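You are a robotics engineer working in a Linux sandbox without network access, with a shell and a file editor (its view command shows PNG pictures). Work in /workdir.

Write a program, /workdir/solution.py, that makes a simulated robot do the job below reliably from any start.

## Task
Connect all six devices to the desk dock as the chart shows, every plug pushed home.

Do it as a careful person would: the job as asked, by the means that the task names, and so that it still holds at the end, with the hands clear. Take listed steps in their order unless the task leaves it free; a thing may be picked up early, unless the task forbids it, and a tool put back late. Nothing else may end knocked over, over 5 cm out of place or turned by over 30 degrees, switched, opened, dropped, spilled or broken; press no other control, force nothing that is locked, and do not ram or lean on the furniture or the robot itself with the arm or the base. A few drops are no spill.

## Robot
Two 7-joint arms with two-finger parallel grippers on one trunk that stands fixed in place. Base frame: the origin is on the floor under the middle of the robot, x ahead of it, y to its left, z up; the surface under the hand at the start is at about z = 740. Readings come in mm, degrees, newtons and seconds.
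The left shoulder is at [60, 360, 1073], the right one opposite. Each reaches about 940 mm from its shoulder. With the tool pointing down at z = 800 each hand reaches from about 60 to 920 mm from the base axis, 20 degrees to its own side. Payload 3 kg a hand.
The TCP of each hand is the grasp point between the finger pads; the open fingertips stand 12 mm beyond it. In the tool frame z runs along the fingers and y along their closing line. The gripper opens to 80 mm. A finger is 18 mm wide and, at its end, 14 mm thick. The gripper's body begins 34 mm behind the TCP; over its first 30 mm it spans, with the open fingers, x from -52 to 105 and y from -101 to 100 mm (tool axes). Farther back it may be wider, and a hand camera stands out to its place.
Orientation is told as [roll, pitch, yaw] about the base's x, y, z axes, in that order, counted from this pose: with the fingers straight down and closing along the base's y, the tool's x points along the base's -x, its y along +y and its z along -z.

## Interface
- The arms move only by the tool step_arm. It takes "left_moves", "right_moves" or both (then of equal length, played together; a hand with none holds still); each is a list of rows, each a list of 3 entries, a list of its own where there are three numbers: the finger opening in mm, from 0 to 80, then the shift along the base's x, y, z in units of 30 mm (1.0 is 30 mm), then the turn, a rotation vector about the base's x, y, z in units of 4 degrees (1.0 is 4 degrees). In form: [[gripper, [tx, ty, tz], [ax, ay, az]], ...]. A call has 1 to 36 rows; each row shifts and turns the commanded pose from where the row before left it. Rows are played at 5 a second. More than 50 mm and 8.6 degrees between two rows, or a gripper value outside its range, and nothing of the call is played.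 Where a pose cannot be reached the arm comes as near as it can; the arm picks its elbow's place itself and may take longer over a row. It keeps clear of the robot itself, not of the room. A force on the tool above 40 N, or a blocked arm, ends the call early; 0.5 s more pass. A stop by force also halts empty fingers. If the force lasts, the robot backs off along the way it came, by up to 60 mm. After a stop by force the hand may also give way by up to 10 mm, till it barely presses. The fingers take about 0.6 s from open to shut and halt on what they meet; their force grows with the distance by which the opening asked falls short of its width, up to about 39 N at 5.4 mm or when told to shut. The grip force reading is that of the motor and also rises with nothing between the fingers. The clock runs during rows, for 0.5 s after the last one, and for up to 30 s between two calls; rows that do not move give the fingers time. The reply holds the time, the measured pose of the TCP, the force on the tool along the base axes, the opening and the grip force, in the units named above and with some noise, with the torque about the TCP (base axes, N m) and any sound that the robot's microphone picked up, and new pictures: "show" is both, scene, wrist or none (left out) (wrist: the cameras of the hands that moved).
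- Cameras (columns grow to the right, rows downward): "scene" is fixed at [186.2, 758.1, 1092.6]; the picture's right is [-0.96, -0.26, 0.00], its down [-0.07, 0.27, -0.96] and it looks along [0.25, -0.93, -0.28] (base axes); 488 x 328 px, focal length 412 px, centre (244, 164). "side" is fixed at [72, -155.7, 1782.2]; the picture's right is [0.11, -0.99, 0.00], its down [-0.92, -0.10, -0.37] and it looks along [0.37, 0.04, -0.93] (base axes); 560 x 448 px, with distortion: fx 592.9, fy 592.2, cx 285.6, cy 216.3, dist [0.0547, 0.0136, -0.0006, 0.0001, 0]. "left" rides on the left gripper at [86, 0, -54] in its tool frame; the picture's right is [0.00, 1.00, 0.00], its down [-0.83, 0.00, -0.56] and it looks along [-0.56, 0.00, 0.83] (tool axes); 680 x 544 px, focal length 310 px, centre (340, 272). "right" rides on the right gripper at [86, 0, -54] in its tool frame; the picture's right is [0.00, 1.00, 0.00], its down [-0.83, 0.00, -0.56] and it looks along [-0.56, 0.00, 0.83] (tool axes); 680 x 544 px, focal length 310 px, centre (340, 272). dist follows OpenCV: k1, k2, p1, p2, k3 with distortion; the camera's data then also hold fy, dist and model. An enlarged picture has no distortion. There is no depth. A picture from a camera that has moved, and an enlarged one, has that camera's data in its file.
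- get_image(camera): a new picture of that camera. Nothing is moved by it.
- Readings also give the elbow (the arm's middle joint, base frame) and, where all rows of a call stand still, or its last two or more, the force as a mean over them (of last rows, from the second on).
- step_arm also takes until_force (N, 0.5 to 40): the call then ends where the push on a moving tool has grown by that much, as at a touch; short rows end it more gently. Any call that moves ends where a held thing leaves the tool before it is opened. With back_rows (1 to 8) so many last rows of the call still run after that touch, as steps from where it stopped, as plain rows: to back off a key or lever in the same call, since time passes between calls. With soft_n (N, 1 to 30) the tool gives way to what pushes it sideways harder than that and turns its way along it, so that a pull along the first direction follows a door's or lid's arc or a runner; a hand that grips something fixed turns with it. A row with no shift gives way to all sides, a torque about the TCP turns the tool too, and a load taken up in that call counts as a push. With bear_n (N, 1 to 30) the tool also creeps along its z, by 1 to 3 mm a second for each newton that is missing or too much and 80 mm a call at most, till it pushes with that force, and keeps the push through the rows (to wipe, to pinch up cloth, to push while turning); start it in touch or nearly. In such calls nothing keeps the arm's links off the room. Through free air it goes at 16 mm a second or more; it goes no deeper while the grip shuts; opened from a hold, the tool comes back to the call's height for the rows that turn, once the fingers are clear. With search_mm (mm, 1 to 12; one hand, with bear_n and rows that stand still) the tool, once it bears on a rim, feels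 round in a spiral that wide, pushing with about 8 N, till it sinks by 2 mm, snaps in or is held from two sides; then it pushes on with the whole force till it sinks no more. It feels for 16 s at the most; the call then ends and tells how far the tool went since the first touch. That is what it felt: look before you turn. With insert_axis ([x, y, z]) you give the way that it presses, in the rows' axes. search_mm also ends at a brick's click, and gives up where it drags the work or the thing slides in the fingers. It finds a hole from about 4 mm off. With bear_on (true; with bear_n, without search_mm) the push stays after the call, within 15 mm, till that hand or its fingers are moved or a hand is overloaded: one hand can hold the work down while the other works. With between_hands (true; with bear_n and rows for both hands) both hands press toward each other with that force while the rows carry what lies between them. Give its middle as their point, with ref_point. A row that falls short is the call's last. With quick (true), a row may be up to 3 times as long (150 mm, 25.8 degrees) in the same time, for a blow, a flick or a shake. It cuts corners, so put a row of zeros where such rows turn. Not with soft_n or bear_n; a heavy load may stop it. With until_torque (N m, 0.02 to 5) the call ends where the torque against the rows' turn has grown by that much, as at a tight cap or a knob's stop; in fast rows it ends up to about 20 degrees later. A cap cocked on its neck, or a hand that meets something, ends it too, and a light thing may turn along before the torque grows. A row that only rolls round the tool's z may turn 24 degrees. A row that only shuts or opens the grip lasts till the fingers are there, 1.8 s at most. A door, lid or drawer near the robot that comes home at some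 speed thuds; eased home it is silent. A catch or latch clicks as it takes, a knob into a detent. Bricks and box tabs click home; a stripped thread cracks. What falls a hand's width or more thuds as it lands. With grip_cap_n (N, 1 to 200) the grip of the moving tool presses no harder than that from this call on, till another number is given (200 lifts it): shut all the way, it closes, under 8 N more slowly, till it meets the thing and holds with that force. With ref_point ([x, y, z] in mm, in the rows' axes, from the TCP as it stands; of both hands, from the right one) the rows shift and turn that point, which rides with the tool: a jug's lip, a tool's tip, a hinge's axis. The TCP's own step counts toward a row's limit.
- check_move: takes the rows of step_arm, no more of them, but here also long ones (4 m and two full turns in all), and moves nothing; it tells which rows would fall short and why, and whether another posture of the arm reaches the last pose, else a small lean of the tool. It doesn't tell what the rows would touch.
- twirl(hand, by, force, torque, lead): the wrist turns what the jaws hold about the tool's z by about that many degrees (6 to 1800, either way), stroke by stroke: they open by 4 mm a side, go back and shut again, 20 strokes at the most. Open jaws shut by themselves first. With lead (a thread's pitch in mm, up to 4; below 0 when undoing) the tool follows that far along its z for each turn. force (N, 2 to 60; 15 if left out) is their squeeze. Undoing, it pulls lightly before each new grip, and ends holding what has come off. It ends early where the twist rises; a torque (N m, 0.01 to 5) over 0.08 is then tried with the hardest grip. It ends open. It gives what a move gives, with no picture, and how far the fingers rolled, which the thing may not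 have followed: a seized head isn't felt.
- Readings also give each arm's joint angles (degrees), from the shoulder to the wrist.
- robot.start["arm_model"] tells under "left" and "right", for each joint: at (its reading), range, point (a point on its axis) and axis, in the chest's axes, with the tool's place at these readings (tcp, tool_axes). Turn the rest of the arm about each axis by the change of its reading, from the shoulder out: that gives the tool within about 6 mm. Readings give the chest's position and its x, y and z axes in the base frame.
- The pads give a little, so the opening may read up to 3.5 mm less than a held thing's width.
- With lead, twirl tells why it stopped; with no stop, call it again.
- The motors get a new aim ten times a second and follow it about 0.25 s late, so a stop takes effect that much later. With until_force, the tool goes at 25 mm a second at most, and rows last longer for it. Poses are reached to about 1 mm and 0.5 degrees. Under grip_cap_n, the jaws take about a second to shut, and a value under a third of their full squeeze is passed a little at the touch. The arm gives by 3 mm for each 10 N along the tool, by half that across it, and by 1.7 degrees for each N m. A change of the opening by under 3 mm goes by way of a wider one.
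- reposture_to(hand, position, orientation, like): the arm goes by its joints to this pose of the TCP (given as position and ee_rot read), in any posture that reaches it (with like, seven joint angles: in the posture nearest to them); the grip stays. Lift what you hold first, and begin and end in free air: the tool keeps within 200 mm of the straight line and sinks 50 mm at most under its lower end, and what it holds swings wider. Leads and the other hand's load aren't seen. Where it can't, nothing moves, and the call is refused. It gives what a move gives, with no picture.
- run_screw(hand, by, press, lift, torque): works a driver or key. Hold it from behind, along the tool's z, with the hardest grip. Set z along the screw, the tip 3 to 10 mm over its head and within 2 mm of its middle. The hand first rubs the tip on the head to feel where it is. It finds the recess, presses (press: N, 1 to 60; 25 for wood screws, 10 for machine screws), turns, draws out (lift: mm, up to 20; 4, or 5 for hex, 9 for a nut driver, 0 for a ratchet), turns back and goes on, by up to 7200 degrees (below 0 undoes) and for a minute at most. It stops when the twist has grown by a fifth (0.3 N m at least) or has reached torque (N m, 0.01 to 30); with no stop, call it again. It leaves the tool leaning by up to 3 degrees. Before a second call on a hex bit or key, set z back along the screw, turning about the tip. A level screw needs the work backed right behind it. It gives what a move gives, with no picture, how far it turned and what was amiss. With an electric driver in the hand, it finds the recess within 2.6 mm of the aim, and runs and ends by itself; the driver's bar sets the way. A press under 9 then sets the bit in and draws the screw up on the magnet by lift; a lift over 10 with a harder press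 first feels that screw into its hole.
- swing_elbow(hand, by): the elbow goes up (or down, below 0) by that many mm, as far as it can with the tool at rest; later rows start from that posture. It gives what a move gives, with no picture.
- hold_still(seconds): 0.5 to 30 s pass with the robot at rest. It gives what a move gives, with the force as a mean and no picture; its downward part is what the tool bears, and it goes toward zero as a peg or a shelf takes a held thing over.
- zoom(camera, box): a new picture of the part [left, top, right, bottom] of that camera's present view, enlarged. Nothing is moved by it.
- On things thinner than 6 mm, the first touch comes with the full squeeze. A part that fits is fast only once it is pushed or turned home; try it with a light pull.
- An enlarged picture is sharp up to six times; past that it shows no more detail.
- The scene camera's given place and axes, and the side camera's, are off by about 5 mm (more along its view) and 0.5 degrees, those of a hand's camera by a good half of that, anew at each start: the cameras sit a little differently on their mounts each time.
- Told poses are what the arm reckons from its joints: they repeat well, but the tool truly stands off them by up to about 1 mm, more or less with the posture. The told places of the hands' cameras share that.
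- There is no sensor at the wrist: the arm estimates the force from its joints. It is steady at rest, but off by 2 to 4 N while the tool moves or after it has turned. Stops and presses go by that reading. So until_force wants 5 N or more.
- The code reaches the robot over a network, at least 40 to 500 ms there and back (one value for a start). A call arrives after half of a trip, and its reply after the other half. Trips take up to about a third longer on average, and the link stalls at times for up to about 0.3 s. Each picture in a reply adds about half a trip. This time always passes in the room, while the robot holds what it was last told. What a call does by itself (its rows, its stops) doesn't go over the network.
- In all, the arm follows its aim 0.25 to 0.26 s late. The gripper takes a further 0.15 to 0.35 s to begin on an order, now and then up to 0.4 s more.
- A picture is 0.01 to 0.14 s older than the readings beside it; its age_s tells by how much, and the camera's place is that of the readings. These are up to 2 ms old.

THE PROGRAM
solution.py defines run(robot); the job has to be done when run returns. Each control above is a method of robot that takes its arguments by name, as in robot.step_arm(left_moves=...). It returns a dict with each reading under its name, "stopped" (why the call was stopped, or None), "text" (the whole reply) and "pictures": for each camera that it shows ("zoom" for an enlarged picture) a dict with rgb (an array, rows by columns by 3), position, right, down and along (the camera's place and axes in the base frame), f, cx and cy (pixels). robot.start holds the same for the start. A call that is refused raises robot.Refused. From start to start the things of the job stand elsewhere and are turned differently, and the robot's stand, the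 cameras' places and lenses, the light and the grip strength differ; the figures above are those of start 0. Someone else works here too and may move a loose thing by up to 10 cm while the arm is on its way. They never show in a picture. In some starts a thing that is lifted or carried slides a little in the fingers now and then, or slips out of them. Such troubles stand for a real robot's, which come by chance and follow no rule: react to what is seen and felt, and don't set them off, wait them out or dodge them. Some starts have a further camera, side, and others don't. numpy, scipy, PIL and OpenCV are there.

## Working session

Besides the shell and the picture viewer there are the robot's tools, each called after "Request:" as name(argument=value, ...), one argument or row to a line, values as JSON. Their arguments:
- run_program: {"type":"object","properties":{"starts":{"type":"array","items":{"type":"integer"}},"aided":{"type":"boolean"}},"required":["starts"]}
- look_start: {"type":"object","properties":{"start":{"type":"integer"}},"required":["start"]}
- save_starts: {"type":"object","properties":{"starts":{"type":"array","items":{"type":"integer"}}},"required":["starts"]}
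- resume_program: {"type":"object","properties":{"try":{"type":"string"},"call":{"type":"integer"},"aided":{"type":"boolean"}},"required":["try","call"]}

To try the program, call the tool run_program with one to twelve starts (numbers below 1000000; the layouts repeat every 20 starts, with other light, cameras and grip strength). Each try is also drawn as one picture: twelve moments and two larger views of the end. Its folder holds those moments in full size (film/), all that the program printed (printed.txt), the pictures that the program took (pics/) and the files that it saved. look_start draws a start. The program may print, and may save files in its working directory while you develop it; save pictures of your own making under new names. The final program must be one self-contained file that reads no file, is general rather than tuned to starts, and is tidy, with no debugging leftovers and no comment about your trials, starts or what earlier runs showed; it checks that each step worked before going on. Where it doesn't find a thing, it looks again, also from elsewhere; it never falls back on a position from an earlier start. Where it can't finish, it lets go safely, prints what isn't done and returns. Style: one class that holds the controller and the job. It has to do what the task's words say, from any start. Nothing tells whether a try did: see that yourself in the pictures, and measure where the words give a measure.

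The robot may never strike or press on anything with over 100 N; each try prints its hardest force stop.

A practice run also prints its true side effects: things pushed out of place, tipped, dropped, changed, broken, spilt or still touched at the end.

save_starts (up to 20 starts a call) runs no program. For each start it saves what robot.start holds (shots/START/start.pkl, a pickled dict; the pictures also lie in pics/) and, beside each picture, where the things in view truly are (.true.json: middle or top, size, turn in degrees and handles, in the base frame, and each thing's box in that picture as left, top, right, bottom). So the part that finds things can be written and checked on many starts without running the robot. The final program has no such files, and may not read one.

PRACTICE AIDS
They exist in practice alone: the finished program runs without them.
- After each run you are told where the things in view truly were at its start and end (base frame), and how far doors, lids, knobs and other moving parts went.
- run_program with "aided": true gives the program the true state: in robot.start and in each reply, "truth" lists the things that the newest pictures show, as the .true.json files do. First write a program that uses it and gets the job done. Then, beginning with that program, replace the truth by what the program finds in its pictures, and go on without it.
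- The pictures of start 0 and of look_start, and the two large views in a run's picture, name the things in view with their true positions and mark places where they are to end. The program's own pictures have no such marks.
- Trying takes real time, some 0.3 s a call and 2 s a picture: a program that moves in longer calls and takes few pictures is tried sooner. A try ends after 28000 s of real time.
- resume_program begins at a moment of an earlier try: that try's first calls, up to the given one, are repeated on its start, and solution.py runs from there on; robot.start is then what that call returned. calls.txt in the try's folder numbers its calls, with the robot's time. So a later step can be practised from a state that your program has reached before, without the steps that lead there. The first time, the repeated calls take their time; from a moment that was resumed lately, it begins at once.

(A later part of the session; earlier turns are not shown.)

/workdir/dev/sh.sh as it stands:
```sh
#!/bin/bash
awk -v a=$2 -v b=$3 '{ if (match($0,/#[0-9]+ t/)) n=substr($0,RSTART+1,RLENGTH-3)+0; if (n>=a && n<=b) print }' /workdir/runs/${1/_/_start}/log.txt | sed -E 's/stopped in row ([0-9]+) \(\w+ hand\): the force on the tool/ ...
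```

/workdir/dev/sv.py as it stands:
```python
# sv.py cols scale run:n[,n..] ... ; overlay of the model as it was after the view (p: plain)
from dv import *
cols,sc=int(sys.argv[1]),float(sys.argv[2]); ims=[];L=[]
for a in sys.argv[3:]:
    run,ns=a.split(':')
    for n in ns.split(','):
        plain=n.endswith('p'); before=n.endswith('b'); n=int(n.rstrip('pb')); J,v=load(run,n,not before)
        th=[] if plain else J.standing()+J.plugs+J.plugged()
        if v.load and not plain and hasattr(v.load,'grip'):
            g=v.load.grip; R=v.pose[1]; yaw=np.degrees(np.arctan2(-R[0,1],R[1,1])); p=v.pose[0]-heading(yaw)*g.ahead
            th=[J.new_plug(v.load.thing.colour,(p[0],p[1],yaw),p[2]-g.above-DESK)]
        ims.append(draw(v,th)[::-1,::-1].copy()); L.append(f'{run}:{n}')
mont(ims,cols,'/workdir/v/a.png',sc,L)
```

View /workdir/v/a.png

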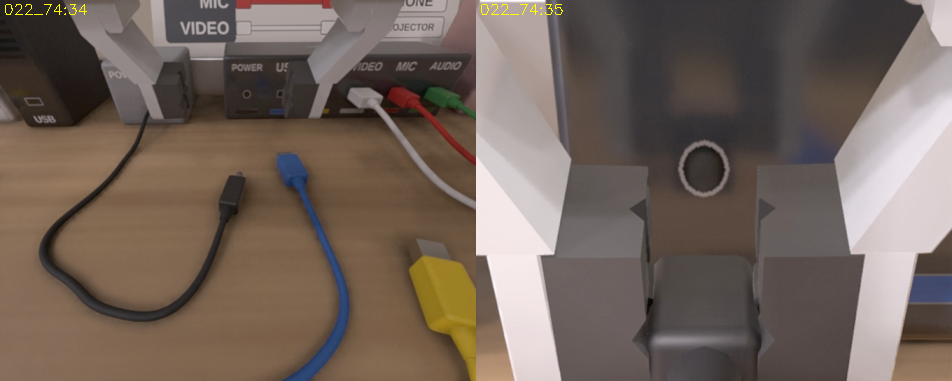

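Request:
resume_program(
  try="024_start81",
  call=221,
)

```text
start 81: the program ran to its end; ended at 553 s after 110 calls; force stops 4, the hardest at 40 N; side effects: none; picture: runs/025_start81/film.png
truly, at the start (base frame, mm): yellow lead middle [307.0, 144.0, 742.0]; yellow plug middle [443.0, -34.0, 747.0], turned -86.0 degrees; yellow plug middle [421.0, 336.0, 747.0], turned -87.0 degrees; blue lead middle [430.0, 151.0, 742.0]; blue plug middle [511.0, 38.0, 745.0], turned -83.0 degrees; blue plug middle [483.0, 267.0, 745.0], turned -83.0 degrees; black lead middle [388.0, 102.0, 744.0]; black plug middle [415.0, 36.0, 746.0], turned -98.0 degrees; green lead middle [418.0, -257.0, 743.0]; green plug middle [477.0, -202.0, 745.0], turned -82.0 degrees; green plug middle [490.0, -294.0, 745.0], turned -82.0 degrees; red lead middle [392.0, -251.0, 742.0]; red plug middle [513.0, -166.0, 745.0], turned -106.0 degrees; red plug middle [449.0, -388.0, 745.0], turned -106.0 degrees; white lead middle [318.0, -281.0, 742.0]; white plug middle [410.0, -77.0, 745.0], turned -81.0 degrees
truly, at the end (base frame, mm): yellow lead middle [307.0, 143.0, 742.0]; yellow plug middle [443.0, -37.0, 747.0], turned -89.0 degrees; yellow plug middle [421.0, 336.0, 747.0], turned -87.0 degrees; blue lead middle [475.0, 2.0, 756.0]; blue plug middle [504.0, 47.0, 772.0], turned 43.0 degrees; blue plug middle [543.0, -4.0, 768.0], turned -90.0 degrees; black lead middle [463.0, 25.0, 750.0]; black plug middle [541.0, 33.0, 767.0], turned -87.0 degrees; green lead middle [481.0, -200.0, 763.0]; green plug middle [545.0, -156.0, 768.0], turned -90.0 degrees; green plug middle [551.0, -243.0, 768.0], turned -90.0 degrees; red lead middle [455.0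, -235.0, 752.0]; red plug middle [541.0, -117.0, 768.0], turned -90.0 degrees; red plug middle [552.0, -349.0, 768.0], turned -90.0 degrees; white lead middle [413.0, -263.0, 749.0]; white plug middle [543.0, -79.0, 768.0], turned -90.0 degrees
400 s: the left hand was stopped: stopped in row 2 (left hand): the force on the tool passed its limit at 40 N (the readings are from after the stop); the commanded pose is now the measured one
410 s: the left hand was stopped: stopped in row 2 (left hand): the force on the tool passed its limit at 40 N (the readings are from after the stop); the commanded pose is now the measured one
416 s: the left hand was stopped: stopped in row 2 (left hand): the force on the tool passed its limit at 40 N (the readings are from after the stop); the commanded pose is now the measured one
419 s: the blue plug is out of reach of the fingers
425 s: the left hand was stopped: stopped in row 2 (left hand): the force on the tool passed its limit at 40 N (the readings are from after the stop); the commanded pose is now the measured one
488 s: the blue plug is out of reach of the fingers
506 s: the fingers did not close on the blue plug alone
True True
t 552.5 views 24 calls 110
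```

```bash
cd /workdir/dev; grep -E "NEXT|WAY|lay down|TROUBLE|sighted|pick|gripped|INSERT|VIEW|port |pop|DRAW|draped" ../runs/025_start81/log.txt | sed -E 's/namespace//; s/np.float64//; s/above=\([0-9.]+\), //; s/cpu [0-9]+//' | cut -c1-120; bash sh.sh 025_81 4 22 150 | head -50
```

```text
VIEW 0 #2 
VIEW 1 #4 
sighted blue [435.9 -16.6 -11.5] -> [534.5  82.8 109. ] 0.63
VIEW 2 #6 
sighted blue [534.5  82.8 109. ] -> [553.9  74.5 -12.5] 0.63
DRAW blue [553.9  74.5 -12.5] 71 [480.7 101.  752. ] [445.7  40.4 754. ] [527.   27.8  -3.8]
VIEW 3 #15 
sighted blue [527.   27.8  -3.8] -> [517.5  45.1 -30.5] 0.58
DRAW blue [517.5  45.1 -30.5] 22 [465.   36.8 752. ] [399.2  12.9 754. ] [451.7  21.1  -9.2]
TROUBLE the left hand was stopped: stopped in row 2 (left hand): the force on the tool passed its limit at 40 N (the rea
VIEW 4 #19 
sighted blue [517.5  45.1 -30.5] -> [516.3  37.2 -46. ] 0.57
VIEW 5 #21 
sighted blue [516.3  37.2 -46. ] -> [517.   39.9 -31.5] 0.52
DRAW blue [517.   39.9 -31.5] 15 [453.1  46.2 752. ] [387.3  22.3 754. ] [455.6  17.5  -9.4]
TROUBLE the left hand was stopped: stopped in row 2 (left hand): the force on the tool passed its limit at 40 N (the rea
VIEW 6 #25 
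sighted blue [517.   39.9 -31.5] -> [516.5  37.5 -45. ] 0.58
DRAW blue [516.5  37.5 -45. ] 17 [448.7  51.2 752. ] [383.   27.2 754. ] [459.3  16.7 -13.5]
TROUBLE the left hand was stopped: stopped in row 2 (left hand): the force on the tool passed its limit at 40 N (the rea
VIEW 7 #29 
sighted blue [516.5  37.5 -45. ] -> [512.7  34.7 -52. ] 0.59
TROUBLE the blue plug is out of reach of the fingers
VIEW 8 #31 
sighted blue [512.7  34.7 -52. ] -> [513.  35. -51.] 0.57
DRAW blue [513.  35. -51.] 21 [449.3  49.7 752. ] [383.5  25.7 754. ] [452.6  13.  -15.3]
TROUBLE the left hand was stopped: stopped in row 2 (left hand): the force on the tool passed its limit at 40 N (the rea
VIEW 9 #35 
sighted blue [513.  35. -51.] -> [515.   36.  -53.5] 0.56
DRAW blue [515.   36.  -53.5] 20 [452.6  47.1 752. ] [386.8  23.2 754. ] [452.8  13.3 -16.1]
VIEW 10 #46 
sighted blue [452.8  13.3 -16.1] -> [525.2  45.2 -46. ] 0.48
VIEW 11 #48 
sighted blue [525.2  45.2 -46. ] -> [512.3  34.6 -57. ] 0.59
VIEW 12 #50 
sighted blue [512.3  34.6 -57. ] -> [514.1  35.6 -53. ] 0.58
DRAW blue [514.1  35.6 -53. ] 27 [397.   77.4 752. ] [362.   16.7 754. ] [497.2   6.4 -15.9]
VIEW 13 #59 
sighted blue [497.2   6.4 -15.9] -> [520.4  49.2 -33.5] 0.57
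VIEW 14 #61 
sighted blue [520.4  49.2 -33.5] -> [514.3  38.3 -53.5] 0.57
DRAW blue [514.3  38.3 -53.5] 26 [425.9  27.6 752. ] [372.2 -17.4 754. ] [478.2   7.9 -16.1]
VIEW 15 #71 
sighted blue [478.2   7.9 -16.1] -> [515.3  44.8 -53. ] 0.54
VIEW 16 #73 
sighted blue [515.3  44.8 -53. ] -> [495.6  60.5 112.5] 0.73
TROUBLE the blue plug is out of reach of the fingers
VIEW 17 #75 
sighted blue [495.6  60.5 112.5] -> [518.3  57.  -16.5] 0.56
pick blue (lean=22, ahead=-20, width=16, opening=30)
TROUBLE the fingers did not close on the blue plug alone
VIEW 18 #84 
sighted blue [518.3  57.  -16.5] -> [498.1  63.8 119.5] 0.69
DRAW blue [498.1  63.8 119.5] 67 [421.  28. 752.] [386.  -32.7 754. ] [473.4  21.   35.9]
VIEW 19 #93 
sighted blue [473.4  21.   35.9] -> [ 379.6  113.7 -109. ] 0.66
VIEW 20 #95 
sighted blue [ 379.6  113.7 -109. ] -> [393.3 136.1  31.5] 0.81
pick blue (lean=14, ahead=-20, width=16, opening=30)
gripped -0.7 ahead -20.0 high -0.1 [-0.7, -0.8, -2.5]
draped 11
VIEW 21 #101 
VIEW 22 #104 
port blue dock -1.4 -0.4 0.99
INSERT blue dock snap True short [-0.1  0.2 -0.1] [-15.8, 2.5, 2.2] False snap
VIEW 23 #110 
#5 t375.7 l n8 p[520.1, 50.4, 841.4] r[0.1, -9.6, 44.7] F[0.7, 1.5, -1.1] w43.7  
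VIEW 2 #6 cpu 4
cand blue [554.  75. -12.]0.63 [569.  64. -28.]0.27 [554.  75. -12.]0.62 [571. 101.  44.]0.25
cand yellow [446. 220. 100.]0.03 [452.  83.  60.]0.02 [ 444.  145. -108.]0.03 [471. 133. -40.]0.03 [464. 108.  29.]0.03
sighted blue [534.5  82.8 109. ] -> [553.9  74.5 -12.5] 0.63
DRAW blue [553.9  74.5 -12.5] 71 [480.7 101.  752. ] [445.7  40.4 754. ] [527.   27.8  -3.8]
travel left [[481.0, 101.0, 774.0]] lean 0 lack -1.5 ends [26.9  8.2]
#7 t380.8 l n12 p[480.1, 101.2, 775.1] r[-0.1, -0.1, -29.4] F[-1.3, -0.2, 1.4] w23.6  
#8 t381.8 l n2 p[481.0, 101.0, 760.2] r[0.0, -0.1, -29.3] F[-0.4, 0.9, 1.4] w23.8  
#9 t383.8 l n9 p[481.5, 100.7, 756.3] r[0.1, -0.1, -29.3] F[0.3, 0.1, 1.6] w23.8 STOP6 
#10 t385.2 l n2 p[481.8, 101.2, 756.5] r[0.1, 0.0, -29.4] F[2.6, 0.7, 1.5] w2.1  
#11 t389.0 l n16 p[448.1, 41.9, 755.8] r[0.0, -0.1, -0.2] F[6.8, 4.2, 8.0] w2.5  
#12 t391.4 l n2 p[448.5, 42.5, 756.5] r[0.0, -0.1, -0.3] F[1.5, -1.2, -0.4] w15.8  
#13 t392.8 l n4 p[444.6, 39.1, 782.5] r[0.0, -0.1, -0.3] F[2.7, -1.2, 0.9] w15.9  
travel left [[499.0, 30.0, 827.0]] lean 14 lack -11.6 ends [30.  23.6]
#14 t394.8 l n4 p[498.4, 29.2, 828.3] r[-0.2, -14.0, -3.5] F[-0.6, -1.0, -0.7] w43.9  
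VIEW 3 #15 cpu 7
cand blue [517.  45. -30.]0.58 [509.  71.  61.]0.36 [542.  45.  -4.]0.40 [530.  55.  -2.]0.33 [517.  44. -35.]0.54
cand yellow [454. -37.   0.]0.75 [ 419.  -38. -112.]0.22 [446. -56. -92.]0.36 [427. -64. -76.]0.25 [444. -18.  98.]0.26
sighted blue [527.   27.8  -3.8] -> [517.5  45.1 -30.5] 0.58
DRAW blue [517.5  45.1 -30.5] 22 [465.   36.8 752. ] [399.2  12.9 754. ] [451.7  21.1  -9.2]
travel left [[465.0, 37.0, 774.0]] lean 0 lack -1.5 ends [24.5 12.1]
#16 t399.0 l n5 p[465.6, 37.1, 773.4] r[0.1, 0.0, -20.8] F[-0.3, -1.9, 0.7] w23.9  
#17 t400.0 l n2 p[465.1, 36.6, 765.6] r[0.3, -0.1, -20.6] F[-0.9, -0.2, 2.0] w23.9 STOP2 passed its limit at 40 N (the readings are from after the sto
TROUBLE the left hand was stopped: STOP2 passed its limit at 40 N (the readings are from after the stop); the commanded pose is now the measured one
travel left [[482.0, 66.0, 842.0]] lean 10 lack -1.5 ends [ 5.1 30. ]
#18 t402.0 l n4 p[482.1, 66.4, 841.1] r[-0.2, -10.1, -30.7] F[-0.4, 0.4, -0.3] w43.9  
VIEW 4 #19 cpu 9
cand blue [516.  37. -46.]0.57 [516.  37. -45.]0.57 [531.  33. -27.]0.46 [569. -62. -20.]0.29 [524.  50.  -2.]0.38
cand yellow [455. -37.   2.]0.71 [436. -47. -66.]0.21 [448. -56. -88.]0.38 [444. -19.  99.]0.35 [455. -35.   6.]0.68
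sighted blue [517.5  45.1 -30.5] -> [516.3  37.2 -46. ] 0.57
travel left [[488.0, 66.0, 842.0]] lean 10 lack -18.0 ends [30. 30.]
#20 t405.7 l n4 p[487.6, 66.1, 842.2] r[-0.1, -10.0, -44.7] F[0.3, 0.1, 1.5] w43.9  
VIEW 5 #21 cpu 12
cand blue [517.  40. -32.]0.51 [517.  40. -32.]0.52 [534.  28. -22.]0.37 [565. -82. -30.]0.27 [521.  65.  99.]0.25
cand yellow [454. -37.  -1.]0.69 [436. -46. -68.]0.23 [447. -56. -90.]0.38 [451. -48. -45.]0.46 [445. -19.  95.]0.36
sighted blue [516.3  37.2 -46. ] -> [517.   39.9 -31.5] 0.52
DRAW blue [517.   39.9 -31.5] 15 [453.1  46.2 752. ] [387.3  22.3 754. ] [455.6  17.5  -9.4]
travel left [[453.0, 46.0, 774.0]] lean 0 lack -1.5 ends [30.  7.]
#22 t409.0 l n3 p[452.4, 45.9, 773.4] r[0.3, 0.2, -40.1] F[1.3, 0.0, -0.2] w23.9  
```

```bash
cd /workdir/dev; python sv.py 4 0.68 025_81:2p,3p,4p,5p,7p,9p,11p,13p
```

```text
(no output)
```

View /workdir/v/a.png

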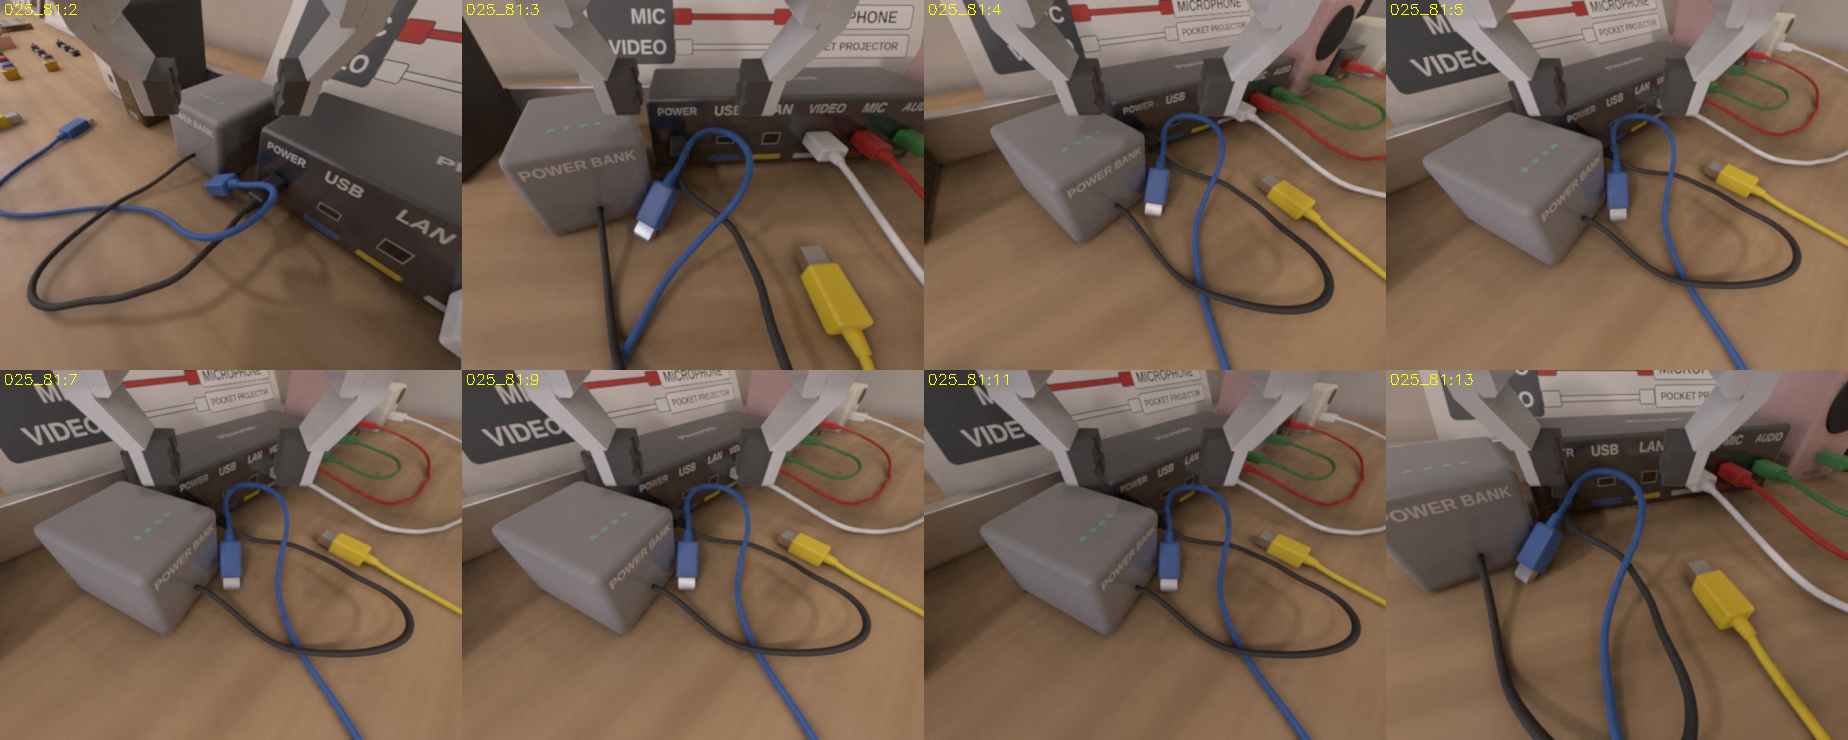

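```bash
cd /workdir/dev; wc -l p1.py p2.py; cat p1.py
```

```text
  597 p1.py
  695 p2.py
 1292 total
"""Connects six devices to a desk dock with two arms and their hand cameras.

Lengths are in mm, angles in degrees. A thing's pose is (x, y, yaw) of the middle of its front on
the desk: for a device the face with the port, for a plug the end of its body that carries the tip.
A hand's pose is (position, rotation matrix); its lean is how far it tilts back toward the robot.
"""
import itertools
from types import SimpleNamespace as Thing

import cv2
import numpy as np
from scipy.optimize import linear_sum_assignment
from scipy.spatial import ConvexHull
from scipy.spatial.transform import Rotation

DESK = 740.
AHEAD, LEFT, UP = np.eye(3)
HANDS = {'left': 1, 'right': -1}

# Joint angles of an arm at rest, and at work with its elbow tucked in, away from the wall.
RESTING = (0, -44, 0, 146, 0, 78, 0)
TUCKED = (-55, -45, 80, 145, 50, 60, -20)

# Colours are tones: log brightness, redness and yellowness, counted from the grey of the fingers.
TONE = np.float32([[1 / 3, 1 / 3, 1 / 3], [1, -1, 0], [0, 1, -1]])
WOOD = Thing(tone=(-.95, .27, .38), spread=(.65, .06, .1))

# The chart: each lead, the device that it serves, its plug, the outline of its ports, and how far
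# from them its loop lies when both ends are in.
LEADS = {
    'black': Thing(device='power bank', width=12, height=11, tip=9, port=(8., 8.), loop=145,
                   tone=(-1.65, .05, .04), spread=(.45, .06, .08)),
    'blue': Thing(device='drive', width=16, height=11, tip=9, port=(14.6, 7.), loop=150,
                  tone=(-1.05, -.45, -.52), spread=(.5, .2, .2)),
    'yellow': Thing(device='router', width=16, height=14, tip=13, port=(14.4, 10.6), loop=190,
                    tone=(-.7, .21, 1.45), spread=(.5, .1, .38)),
    'white': Thing(device='projector', width=20, height=11, tip=9, port=(16.6, 7.), loop=195,
                   tone=(-.17, .05, .07), spread=(.3, .06, .08)),
    'red': Thing(device='microphone', width=12, height=11, tip=7, port=(10.9, 5.1), loop=140,
                 tone=(-1.3, 1.3, .17), spread=(.5, .3, .16)),
    'green': Thing(device='speaker', width=12, height=11, tip=14, port=(6., 6.), loop=140,
                   tone=(-1.2, -.58, .64), spread=(.5, .22, .2))}
BODY, BOOT = 28., 9.
PORT_HEIGHT, BAR_HEIGHT = 28., 10.5
SOCKETS = dict(zip(LEADS, (95., 57., 19., -19., -57., -95.)))

# Width, depth, height, tone of the top, and parts that stand out (x0, x1, y0, y1, z0, z1, radius).
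DEVICES = {
    'dock': (236, 84, 62, (-1.05, .04, .03), []),
    'speaker': (70, 78, 116, (-.25, .29, .1), [(-4, 0, -28, 28, 48, 106, 1)]),
    'projector': (72, 92, 78, (-.15, .08, .19), [(-6, 0, -32, -2, 42, 72, 1)]),
    'drive': (48, 97, 118, (-1.46, .05, .05), []),
    'power bank': (66, 84, 62, (-.5, .03, .03), []),
    'router': (72, 83, 132, (0, .04, .07), [(68, 76, 18, 26, 132, 198, 3), (68, 76, -26, -18, 132, 198, 3)]),
    'microphone': (66, 72, 54, (-1.7, .09, .09), [(14.5, 57.5, -21.5, 21.5, 80, 176, 21.4)])}

# The hand as convex parts in the tool frame; the y of a finger's parts counts from its pad.
FINGER = [np.array([(x, y, z) for x in (-9, 9) for y, z in ((0, 11.7), (14, 11.7), (0, -6), (14.5, -6))]),
          np.array([(x, y, z) for x in (-11, 11) for y, z in ((8, -7), (16, -7), (17, -36), (44, -29), (44, -36))])]
PALM = [np.array(list(itertools.product((-23, 23), (-101, 101), (-35, -100)))),
        np.array(list(itertools.product((-52, -23), (-15, 15), (-45, -82)))),
        np.array([(x, y, z) for y in (-22, 22) for x, z in ((88, -48), (105, -69), (85, -95), (23, -95), (23, -72))]),
        np.array(list(itertools.product((-50, 50), (-50, 50), (-100, -260))))]
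CAMERA = np.array([86., 0., -54.])
PAD_EDGES = np.array([[[9, 9.6, 8.2], [9, 9.6, -5.9]], [[9, 8.45, -6.05], [-9, 8.45, -6.1]],
                      [[-9, 8.45, -5.7], [-9, .4, -5.55]], [[7.5, 9.7, 10.6], [7, .3, 10.6]]])
PAD_MIDDLE = np.array([9., 4., -3.])
PAD_FACE = np.array([(9, y, z) for y in (2, 4.5, 7) for z in range(-4, 8, 2)])
FINGER_GREY = np.array([(9, y, z) for y, z in ((12, 4), (12, 0), (12, -3), (15, -9), (18, -12), (21, -15))])


def heading(yaw):
    return np.array([np.cos(np.radians(yaw)), np.sin(np.radians(yaw)), 0.])


def tool_axes(roll, pitch, yaw):
    return Rotation.from_euler('xyz', [roll, pitch, yaw], degrees=True).as_matrix() * [-1, 1, -1]


def stance(position, lean, yaw=0.):
    return np.array(position, float), tool_axes(0, -lean, yaw)


def lean_of(pose):
    return np.degrees(np.arcsin(-pose[1][2, 0]))


def moved(pose, shift):
    return pose[0] + shift, pose[1]


def offset(start, goal):
    """The shift and the turn, as a rotation vector, that lead from one hand pose to another."""
    return goal[0] - start[0], Rotation.from_matrix(goal[1] @ start[1].T).as_rotvec(degrees=True)


def along(route):
    """Closely spaced hand poses along a route."""
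    poses = [route[0]]
    for start, goal in zip(route, route[1:]):
        shift, turn = offset(start, goal)
        count = int(max(np.linalg.norm(shift) / 10, np.linalg.norm(turn) / 4)) + 1
        poses += [(start[0] + t * shift, Rotation.from_rotvec(t * turn, degrees=True).as_matrix() @ start[1])
                  for t in np.arange(1, count + 1) / count]
    return poses


def holding(grip, pose, height, gap=0.):
    """The hand's pose that has the gripped thing at that pose and height, or gap short of it."""
    return stance(spot(pose, grip.ahead - gap, 0, height + grip.above), grip.lean, pose[2])


def placed(points, poses):
    """Points of a thing's own frame in the base frame, one set for each pose."""
    poses = np.atleast_2d(poses)
    c, s = np.cos(np.radians(poses[:, 2:])), np.sin(np.radians(poses[:, 2:]))
    x, y, z = np.reshape(points, (-1, 3)).T
    return np.stack([poses[:, :1] + c * x - s * y, poses[:, 1:2] + s * x + c * y, DESK + z + 0 * c], -1)


def spot(pose, x, y, z):
    return placed([x, y, z], pose)[0, 0]


def local(points, pose):
    return (points - [pose[0], pose[1], DESK]) @ np.array([heading(pose[2]), heading(pose[2] + 90), UP]).T


def block(x0, x1, y0, y1, z0, z1, radius):
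    low, high = np.array([x0, y0, z0], float), np.array([x1, y1, z1], float)
    return Thing(middle=(low + high) / 2, half=(high - low) / 2, radius=radius)


def corners(box):
    return box.middle + box.half * np.array(list(itertools.product((-1, 1), repeat=3)))


def skin(box, pitch):
    """Points spread over a rounded box."""
    grid = np.stack(np.meshgrid(*[np.linspace(-h, h, int(2 * h / pitch) + 2) for h in box.half]), -1)
    points = grid[(np.abs(grid) >= box.half - 1e-6).any(-1)]
    core = np.clip(points, box.radius - box.half, box.half - box.radius)
    return box.middle + core + box.radius * (points - core) / np.linalg.norm(points - core, axis=1, keepdims=True)


def outline(box, eye, count=8):
    """The silhouette of a rounded box as seen from eye: points and their outward normals."""
    core, points, normals = box.half - box.radius, [], []
    for k, sign in itertools.product(range(3), itertools.product((-1, 1), repeat=2)):
        across = [(k + 1) % 3, (k + 2) % 3]
        corner = box.middle[across] + core[across] * sign
        a, b = corner - eye[across]
        if core[k] >= 1 and a * b * sign[0] * sign[1] < 0:
            line, normal = np.zeros((2, count, 3))
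            line[:, across], line[:, k] = corner, box.middle[k] + core[k] * np.linspace(-1, 1, count)
            normal[:, across] = np.abs([b, a]) * sign / np.hypot(a, b)
            points.append(line + box.radius * normal)
            normals.append(normal)
    return np.reshape(points, (-1, 3)), np.reshape(normals, (-1, 3))


def project(view, points):
    q = (points - view.eye) @ view.axes.T
    return view.centre + view.f * q[..., :2] / np.maximum(q[..., 2:], 1.) - .5


def sample(image, pixels):
    return cv2.remap(image, pixels.astype(np.float32), None, cv2.INTER_LINEAR)


def softened(view, image, size, place):
    """The image blurred to suit details of that size in mm at that place."""
    return cv2.GaussianBlur(image, (0, 0), max(.6 * size * view.f / np.linalg.norm(view.eye - place), .3))


def visible(view, points, things, margin=0.):
    """Which points are in the picture and behind neither the hand nor one of the things."""
    seen = sample(view.clear, project(view, points)) > .99
    for thing in things:
        start = local(view.eye, thing.pose)
        way = local(points, thing.pose) - start + 1e-6
        for box in thing.boxes:
            a, b = ((box.middle + side * (box.half + margin) - start) / way for side in (-1, 1))
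            near, far = np.minimum(a, b).max(-1), np.maximum(a, b).min(-1)
            seen &= ~((near < far) & (near < .99) & (far > 0))
    return seen


def likeness(tones, tone, spread):
    return np.exp(-.5 * (((tones - np.float32(tone)) / np.float32(spread)) ** 2).sum(-1))


def level(area, height, cell):
    x, y = np.mgrid[area[0]:area[1]:cell, area[2]:area[3]:cell]
    return np.stack([x, y, np.full_like(x, DESK + height)], -1)


def climb(score, start, steps, reach=2, rounds=2):
    """Maximises a score, which takes many candidates at once, on ever finer grids."""
    grid = np.array(list(itertools.product(*[range(-reach, reach + 1) if step else [0] for step in steps])))
    grid, best = grid[np.argsort(np.abs(grid).sum(1), kind='stable')], np.array(start, float)
    for k in range(rounds):
        tried = best + grid * np.array(steps) / 2 ** k
        values = score(tried)
        best = tried[np.argmax(values)]
    return best, values.max()


def encloses(colour, other):
    """Whether one lead's loop lies round the other's."""
    return SOCKETS[other] / SOCKETS[colour] > 1


def on_finger(points, side, opening):
    return (points + LEFT * opening / 2) * [1, side, 1]


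class DockJob:
    def __init__(self, robot):
        self.robot, self.state = robot, robot.start
        self.opening = dict.fromkeys(HANDS, 80.)
        self.load = dict.fromkeys(HANDS)
        self.mount, self.grey = {}, {}
        self.finger_planes, self.palm_planes = ([np.unique(ConvexHull(part).equations.round(4), axis=0)
                                                 for part in parts] for parts in (FINGER, PALM))
        self.devices = {name: self.new_device(name) for name in DEVICES}
        self.dock = self.devices['dock']
        self.rail = self.middle = None
        self.stops = []
        self.ports = [Thing(colour=colour, device=device, offset=place, side=np.sign(socket),
                            filled=False, pressed=False, tries=0)
                      for colour, socket in SOCKETS.items()
                      for device, place in ((self.dock, socket), (self.devices[LEADS[colour].device], 0.))
                      if device.name != 'power bank']
        self.plugs, self.missed, self.draws = [], set(), dict.fromkeys(LEADS, 0)
        self.cables = np.zeros((0, 3))

    # ------------------------------------------------------------------ the things on the desk

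    @staticmethod
    def new_device(name):
        width, depth, height, tone, parts = DEVICES[name]
        boxes = [block(0, depth, -width / 2, width / 2, 0, height, 4.)] + [block(*part) for part in parts]
        return Thing(name=name, width=width, depth=depth, height=height, tone=tone, boxes=boxes, pose=None,
                     seated=False, skin=np.vstack([skin(box, 5.) for box in boxes]))

    @staticmethod
    def new_plug(colour, pose, axis=None):
        lead = LEADS[colour]
        w, h = lead.width / 2, lead.height / 2
        z = h if axis is None else axis
        boxes = [block(-BODY, 0, -w, w, z - h, z + h, 1.8), block(-BODY - BOOT, -BODY, -3.5, 3.5, z - 3.5, z + 3.5, 1),
                 block(0, lead.tip, 3 - w, w - 3, z - 3, z + 3, 1)]
        return Thing(colour=colour, lead=lead, pose=np.array(pose, float), axis=z, boxes=boxes, quality=0.,
                     skin=np.vstack([skin(box, 3.) for box in boxes]))

    @staticmethod
    def port_pose(port):
        return np.r_[spot(port.device.pose, 0, port.offset, 0)[:2], port.device.pose[2]]

    def standing(self, but=None):
        return [device for device in self.devices.values() if device.pose is not None and device is not but]

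    def plugged(self, *but):
        return [self.new_plug(port.colour, self.port_pose(port), PORT_HEIGHT) for port in self.ports
                if port.filled and not any(port is other for other in but)]

    def intrusion(self, colour, plug, margin):
        """How near a loose plug comes to lying under another lead, or within a loop that its own must go round."""
        device = self.devices[LEADS[colour].device]
        if colour == plug.colour or device.pose is None:
            return 0.
        x, y = self.dock.pose[0], self.dock.pose[1] + SOCKETS[colour]
        turn = np.linspace(0, np.pi, 20)
        bow = np.c_[x - 85 - (LEADS[colour].loop - 85) * np.sin(turn), y + (device.pose[1] - y) * np.sin(turn / 2) ** 2]
        loop = np.float32([(x + 60, y), *bow, (x + 60, device.pose[1])])
        inside = np.array([cv2.pointPolygonTest(loop, spot(plug.pose, -back, 0, 0)[:2].tolist(), True)
                           for back in (0, BODY / 2, BODY)])
        return max(margin + (-np.abs(inside) if encloses(colour, plug.colour) else inside).max(), 0.)

    def obstacles(self, *but):
        """Points on everything that the hand has to keep clear of."""
        things = [thing for thing in self.standing() + self.plugs + self.plugged(*but)
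                  if not any(thing is other for other in but)]
        clouds = [placed(thing.skin, thing.pose)[0] for thing in things]
        if self.rail is not None:
            across, height = (a.reshape(-1, 1) for a in np.mgrid[-220:221:10, 0:281:8])
            chart = across * LEFT + height * UP + (16 + .58 * height) * AHEAD
            rail = skin(block(0, 9, -460, 460, 40, 50, 1), 8.)
            clouds.append(np.vstack([chart, rail]) + [self.rail, self.middle, DESK])
        return np.vstack(clouds + [np.zeros((0, 3))])

    def clearance(self, poses, opening, cloud, load=None):
        """For each pose, how far the hand and what it holds stay from the cloud, 30 mm at most."""
        rooms = []
        for position, axes in poses:
            near = (cloud[np.abs(cloud - position - 30 * UP).max(1) < 220] - position) @ axes
            folded = np.c_[near[:, 0], np.abs(near[:, 1]) - opening / 2, near[:, 2]]
            parts = [(folded, p) for p in self.finger_planes] + [(near, p) for p in self.palm_planes]
            rooms.append(min((planes[:, :3] @ points.T + planes[:, 3:]).max(0).min(initial=30.)
                             for points, planes in parts + ([(near, load.planes)] if load else [])))
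        return np.array(rooms)

    @staticmethod
    def as_load(thing, pose):
        """A thing's hull in the frame of a hand at that pose."""
        points = (placed([corners(box) for box in thing.boxes], thing.pose)[0] - pose[0]) @ pose[1]
        return Thing(thing=thing, corners=points, planes=np.unique(ConvexHull(points).equations.round(4), axis=0))
< truncated lines 313-363 >
...lg.norm(normal)] * 8
        points, inward = np.vstack(points), np.array(inward)
        swing = np.radians(np.cross((tcp - view.eye) / np.linalg.norm(tcp - view.eye), points - tcp))
        weights, error = np.tile(np.repeat([1, 1, .5, .5], 8), 2), np.zeros(4)
        for gap, steps, reach, rounds in ((3., (1.5, 1.5, 1.5, 0), 7, 1), (1., (.4, .4, .4, .2), 2, 4)):
            soft = cv2.GaussianBlur(brightness, (0, 0), gap * .6)

            def score(errors):
                pixels = project(view, points - errors[:, None, :3] @ axes.T - errors[:, None, 3:] * swing)
                return (sample(soft, pixels - gap * inward) - sample(soft, pixels + gap * inward)) @ weights
            error, _ = climb(score, error, steps, reach, rounds)
        return error

    @staticmethod
    def share(view, colour):
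        """For each pixel, how surely it shows that lead, or the desk, rather than something else."""
        if view.shares is None:
            odds = {name: likeness(view.tones, kind.tone, kind.spread) ** .5 for name, kind in {**LEADS, 'wood': WOOD}.items()}
            total = sum(odds.values()) + .03
            view.shares = {name: odd / total for name, odd in odds.items()}
        return view.shares[colour]

    # ------------------------------------------------------------------ finding devices

    def fit_device(self, views, device, pose, gaps):
        """Moves the device's outline onto the edges in the pictures; gives its pose and the contrast."""
        others, quality = self.standing(device) + self.plugged(), 0.
        if self.rail is not None:
            others.append(Thing(pose=(self.rail, self.middle, 0), boxes=[block(4, 9, -449, 449, 0, 50, 0)]))
        boxes = [box for box in device.boxes if box.half.min() > 10]
        for gap in gaps:
            seen = []
            for view in views:
                soft = softened(view, view.tones, gap, spot(pose, 0, 0, device.height / 2)) * np.float32([1, 2, 2])
                for box in boxes:
                    points, normals = outline(box, local(view.eye, pose), 10)
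                    own = Thing(pose=pose, boxes=[other for other in boxes if other is not box])
                    use = visible(view, placed(points, pose), others + [own])[0]
                    if use.sum() >= 5:
                        seen.append((view, soft, (points - gap * normals)[use], (points + gap * normals)[use]))
            if not seen:
                return pose, 0.

            def score(poses):
                steps = [sample(soft, project(view, placed(inner, poses))) - sample(soft, project(view, placed(outer, poses)))
                         for view, soft, inner, outer in seen]
                return np.sqrt(np.linalg.norm(np.hstack(steps), axis=-1)).mean(1)
            pose, quality = climb(score, pose, np.array([.8, .8, 80 / max(device.width, device.depth)]) * gap)
        return pose, quality

    def find_device(self, views, device, least=.63):
        """Searches the desk for a top of the device's colour and size; tells whether there is one."""
        cell, others = 3., self.standing(device)
        area = (400, 1000, -700, 650) if self.rail is None else (self.rail - 290, self.rail + 240, self.middle - 600, self.middle + 560)
        plane, votes, count = level(area, device.height, cell), 0., .3
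        for view in views:
            seen = visible(view, plane, others)
            votes = votes + seen * likeness(sample(view.tones, project(view, plane)), device.tone, (.4, .07, .08))
            count = count + seen
        chart = (votes / count).astype(np.float32)
        if self.rail is not None:
            chart[(plane[..., 0] > self.rail + 10) & (np.abs(plane[..., 1] - self.middle) < 200)] = 0
        for other in others:
            q = local(plane, other.pose)
            chart[(np.abs(q[..., 0] - other.depth / 2) < other.depth / 2) & (np.abs(q[..., 1]) < other.width / 2)] = 0
        reach = int(np.hypot(device.depth, device.width) / 2 / cell) + 6
        around, yaws, fits = level(np.array([-reach, reach + .5] * 2) * cell, 0, cell), np.arange(-48, 49, 6.), []
        for yaw in yaws:
            out = (np.abs(local(around, (0, 0, yaw))[..., :2]) - [device.depth / 2, device.width / 2]).max(-1)
            inside, ring = out < -cell / 2, (out > cell) & (out < 15)
            fits.append(cv2.filter2D(chart, -1, np.float32(inside / inside.sum() - ring / ring.sum()), borderType=cv2.BORDER_CONSTANT))
        fits, tried = np.array(fits), []
        for _ in range(4):
            k, i, j = np.unravel_index(np.argmax(fits), fits.shape)
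            if tried and fits[k, i, j] < .7 * tried[0][2]:
                break
            pose = np.r_[plane[i, j, :2] - heading(yaws[k])[:2] * device.depth / 2, yaws[k]]
            tried.append((*self.fit_device(views, device, pose, (5, 3, 1.5, 1)), fits[k, i, j]))
            fits[max(k - 2, 0):k + 3, max(i - 5, 0):i + 6, max(j - 5, 0):j + 6] = 0
        pose, contrast, match = max(tried, key=lambda t: t[1] + .4 * t[2])
        self.note('found', device.name, pose, round(contrast, 2), round(match, 2))  #D
        if contrast + .4 * match < least or match < .1:
            return False
        device.pose, device.seated = pose, False
        return True

    def confirm(self, views, device):
        """Tells whether the device stands about where it is thought to, and puts its pose right."""
        if device.pose is None:
            return False
        pose, quality = self.fit_device(views, device, device.pose, (4, 2.5, 1.5, 1))
        change = np.abs(pose - device.pose).max()
        self.note('confirm', device.name, device.pose, '->', pose, round(quality, 2))  #D
        if quality < .48 or change > 10:
            return False
        if change > 4 or not device.seated:
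            device.pose, device.seated = pose, False
        return True

    def find_port(self, view, port, reach):
        """How far to the left of its supposed place the port is seen, and how clearly."""
        pose, half = self.port_pose(port), np.array(LEADS[port.colour].port) / 2
        if half[0] == half[1]:
            normals = np.array([heading(a)[:2] for a in range(0, 360, 15)])
            rim = normals * half
        else:
            along = np.linspace(-.6, .6, 6)
            rim = np.array([p for s in (-1, 1) for t in along for p in ((s, t), (t, s))])
            normals, rim = np.trunc(rim), rim * half
        rim, hole = (np.c_[np.zeros(len(rim)), rim - inset * normals + [0, PORT_HEIGHT]] for inset in (.3, 1.5))
        soft = softened(view, np.ascontiguousarray(view.tones[..., 0]), .3, spot(pose, 0, 0, PORT_HEIGHT))

        def score(shifts):
            shifts = shifts[:, :1, None] * heading(pose[2] + 90) + shifts[:, 1:, None] * UP
            a, b = (project(view, placed(points, pose) + shifts) for points in (rim, hole))
            seen = sample(view.clear, a) > .99
            return (seen * np.tanh(3 * (sample(soft, a) - sample(soft, b)))).sum(1) / np.maximum(seen.sum(1), 14)
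        grid = np.mgrid[-reach:reach + .01:.4, -4:6.01:.4].reshape(2, -1).T
        return climb(score, grid[np.argmax(score(grid))], (.15, .15), 2, 1)

    # ------------------------------------------------------------------ finding plugs

    def plug_score(self, views, plug, things, gap):
        """A batched score of poses near the plug's: its colour inside the outline and on the lead, not beyond."""
        axis, terms = plug.boxes[0].middle[2], []
        tail = np.array([(-BODY - d, 0, axis - d / 12) for d in (3, 6, 9, 12, 16, 20)])
        beyond = np.array([(plug.lead.tip + d, 0, axis - d / 12) for d in (2, 5, 8, 11, 14, 17)])
        if axis == PORT_HEIGHT:
            beyond = tail + np.outer([9, -9] * 3, LEFT)
        for view, soft in views:
            points, normals = outline(plug.boxes[0], local(view.eye, plug.pose), 6)
            inner, outer = np.vstack([points - gap * normals, tail]), np.vstack([points + gap * normals, beyond])
            weight = np.r_[np.ones(len(points)), np.full(len(tail), .6)]
            terms.append((view, soft, inner, outer, weight * visible(view, placed(inner, plug.pose), things)[0], weight.sum()))
        total = max(sum(term[4].sum() for term in terms), .8 * terms[0][5])

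        def score(poses):
            return sum((sample(soft, project(view, placed(inner, poses))) - sample(soft, project(view, placed(outer, poses)))) @ weight
                       for view, soft, inner, outer, weight, _ in terms) / total
        return score

    def fit_plug(self, views, plug, things, gaps):
        for gap in gaps:
            soft = [(view, softened(view, self.share(view, plug.colour), gap * .6, spot(plug.pose, 0, 0, 0))) for view in views]
            plug.pose, plug.quality = climb(self.plug_score(soft, plug, things, gap), plug.pose, np.array([.7, .6, 2]) * gap)
        return plug

    def find_plugs(self, views, colour, plane, chart):
        """The loose plugs that explain the blobs in a colour's chart of the desk."""
        things, found = self.standing() + self.plugged(), []
        blobs = cv2.GaussianBlur(cv2.morphologyEx(chart, cv2.MORPH_OPEN, np.ones((5, 5), np.uint8)), (0, 0), 4)
        for _ in range(5):
            i, j = np.unravel_index(np.argmax(blobs), blobs.shape)
            if blobs[i, j] < .1:
                break
            place = plane[i, j]
            blobs[np.linalg.norm(plane - place, axis=-1) < 20] = 0
            near = [view for view in views if visible(view, place[None, None], things)[0, 0]] or views
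            near = sorted(near, key=lambda view: np.linalg.norm(view.eye - place))[:2]
            soft = [(view, softened(view, self.share(view, colour), 1.5, place)) for view in near]
            plug, tried = self.new_plug(colour, (0, 0, 0)), []
            for yaw in range(-105, 106, 15):
                plug.pose = np.r_[place[:2] + heading(yaw)[:2] * BODY / 2, yaw]
                tried.append(climb(self.plug_score(soft, plug, things, 2.5), plug.pose, (2.5, 2.5, 0), 3, 1))
            plug.pose = max(tried, key=lambda t: t[1])[0]
            found.append(self.fit_plug(near, plug, things, (2.5, 1.5, 1)))
            plug.quality = self.plug_score(soft, plug, things, 2.5)(plug.pose[None])[0]
        return found

    def covered(self, view, plug):
        """Whether something lies over a plug, so that part of its top doesn't show its colour."""
        edge = plug.lead.width / 2 - 2
        top = placed([(-back, y, plug.lead.height) for back in range(2, 27, 2) for y in np.linspace(-edge, edge, 7)], plug.pose)
        off = sample(self.share(view, plug.colour), project(view, top)) < .3
        return (off & visible(view, top, self.standing() + self.plugged())).mean() > .15

    def entangled(self, view):
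        """Whether another lead is caught in the hand; one that merely rides on the plug's lead crosses both fingers."""
        (tcp, axes), load = view.pose, view.load

        def crossed(points, usual):
            others = sum(self.share(view, colour) for colour in LEADS if colour not in (usual, load.thing.colour))
            return (sample(others, project(view, tcp + points[None] @ axes.T)) > .6).mean() > .1
        first, second = (any(crossed(on_finger(face, side, view.opening), usual)
                             for face, usual in ((PAD_FACE, 'black'), (FINGER_GREY, 'white'))) for side in (-1, 1))
        body = np.linspace(load.corners[:4].mean(0), load.corners[4:8].mean(0), 15)[:-2]
        return first != second or (not first and crossed(body, None))

    def trace(self, view, plug):
        """Poses along a plug's end of its lead, the nearest first."""
        place, plugs = spot(plug.pose, -BODY / 2, 0, 0), self.plugs + self.plugged()
        plane = level(np.repeat(place[:2], 2) + [-170, 40, -170, 170], 3, 1.5)
        own = sample(softened(view, self.share(view, plug.colour), 1.5, place), project(view, plane)) > .55
        points = plane[own & visible(view, plane, self.standing() + plugs, 3.)][:, :2]
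        other = next((end for end in plugs if end.colour == plug.colour and end is not plug), self.devices[plug.lead.device])
        apart, poses = np.linalg.norm(points - place[:2], axis=1), []
        for point in points[np.argsort(apart)]:
            if other.pose is not None and np.linalg.norm(point - other.pose[:2]) < np.linalg.norm(point - place[:2]):
                continue
            near = points[np.linalg.norm(points - point, axis=1) < 9]
            if len(near) > 16 and all(np.linalg.norm(near.mean(0) - pose[:2]) > 8 for pose in poses):
                spread, axes = np.linalg.eigh(np.cov(near.T))
                if spread[1] > 4 * spread[0]:
                    poses.append(np.r_[near.mean(0), (np.degrees(np.arctan2(*axes[::-1, 1])) + 90) % 180 - 90])
        return poses

    def loose(self, colour):
        return [plug for plug in self.plugs if plug.colour == colour]

    def open_ports(self, colour):
        return [port for port in self.ports if port.colour == colour and not port.filled]

    def scan(self, views, area, least=.33):
        """Brings the loose plugs and the cables in an area of the desk up to date."""
        things, plane, plugs = self.standing() + self.plugged(), level(area, 6, 1.5), []
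        weights = [visible(view, plane, things, 2.) * (100 / np.linalg.norm(plane - view.eye, axis=-1)) ** 6 for view in views]
        pixels, total = [project(view, plane) for view in views], sum(weights)

        def chart(colour):
            votes = sum(weight * sample(self.share(view, colour), p) for view, weight, p in zip(views, weights, pixels))
            return np.float32(votes / (total + 1e-12))

        def in_sight(plug):
            points = placed(corners(plug.boxes[0]), plug.pose)
            inside = (points[..., :2] > area[::2]).all() and (points[..., :2] < area[1::2]).all()
            return inside and any(visible(view, points, things).all() for view in views)
        for colour in LEADS:
            wanted, kept = len(self.open_ports(colour)), []
            found = self.find_plugs(views, colour, plane, chart(colour)) if wanted else []
            self.note('  cand', colour, *[f'{p.pose.round()}{p.quality:.2f}' for p in found]) if found else 0  #D
            found = sorted((plug for plug in found if plug.quality > least), key=lambda plug: -plug.quality)
            for plug in found + [plug for plug in self.loose(colour) if not in_sight(plug)]:
                middle = spot(plug.pose, -BODY / 2, 0, 0)
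                if all(np.linalg.norm(middle - spot(other.pose, -BODY / 2, 0, 0)) > 18 for other in kept):
                    kept.append(plug)
            plugs += sorted(kept, key=lambda plug: -plug.quality)[:wanted]
        self.plugs = plugs
        bare = np.all([visible(view, plane, plugs, 2.) | (weight < total / 2) for view, weight in zip(views, weights)], 0)
        self.cables = plane[(chart('wood') < .3) & (total > 0) & bare] - 1.5 * UP
```

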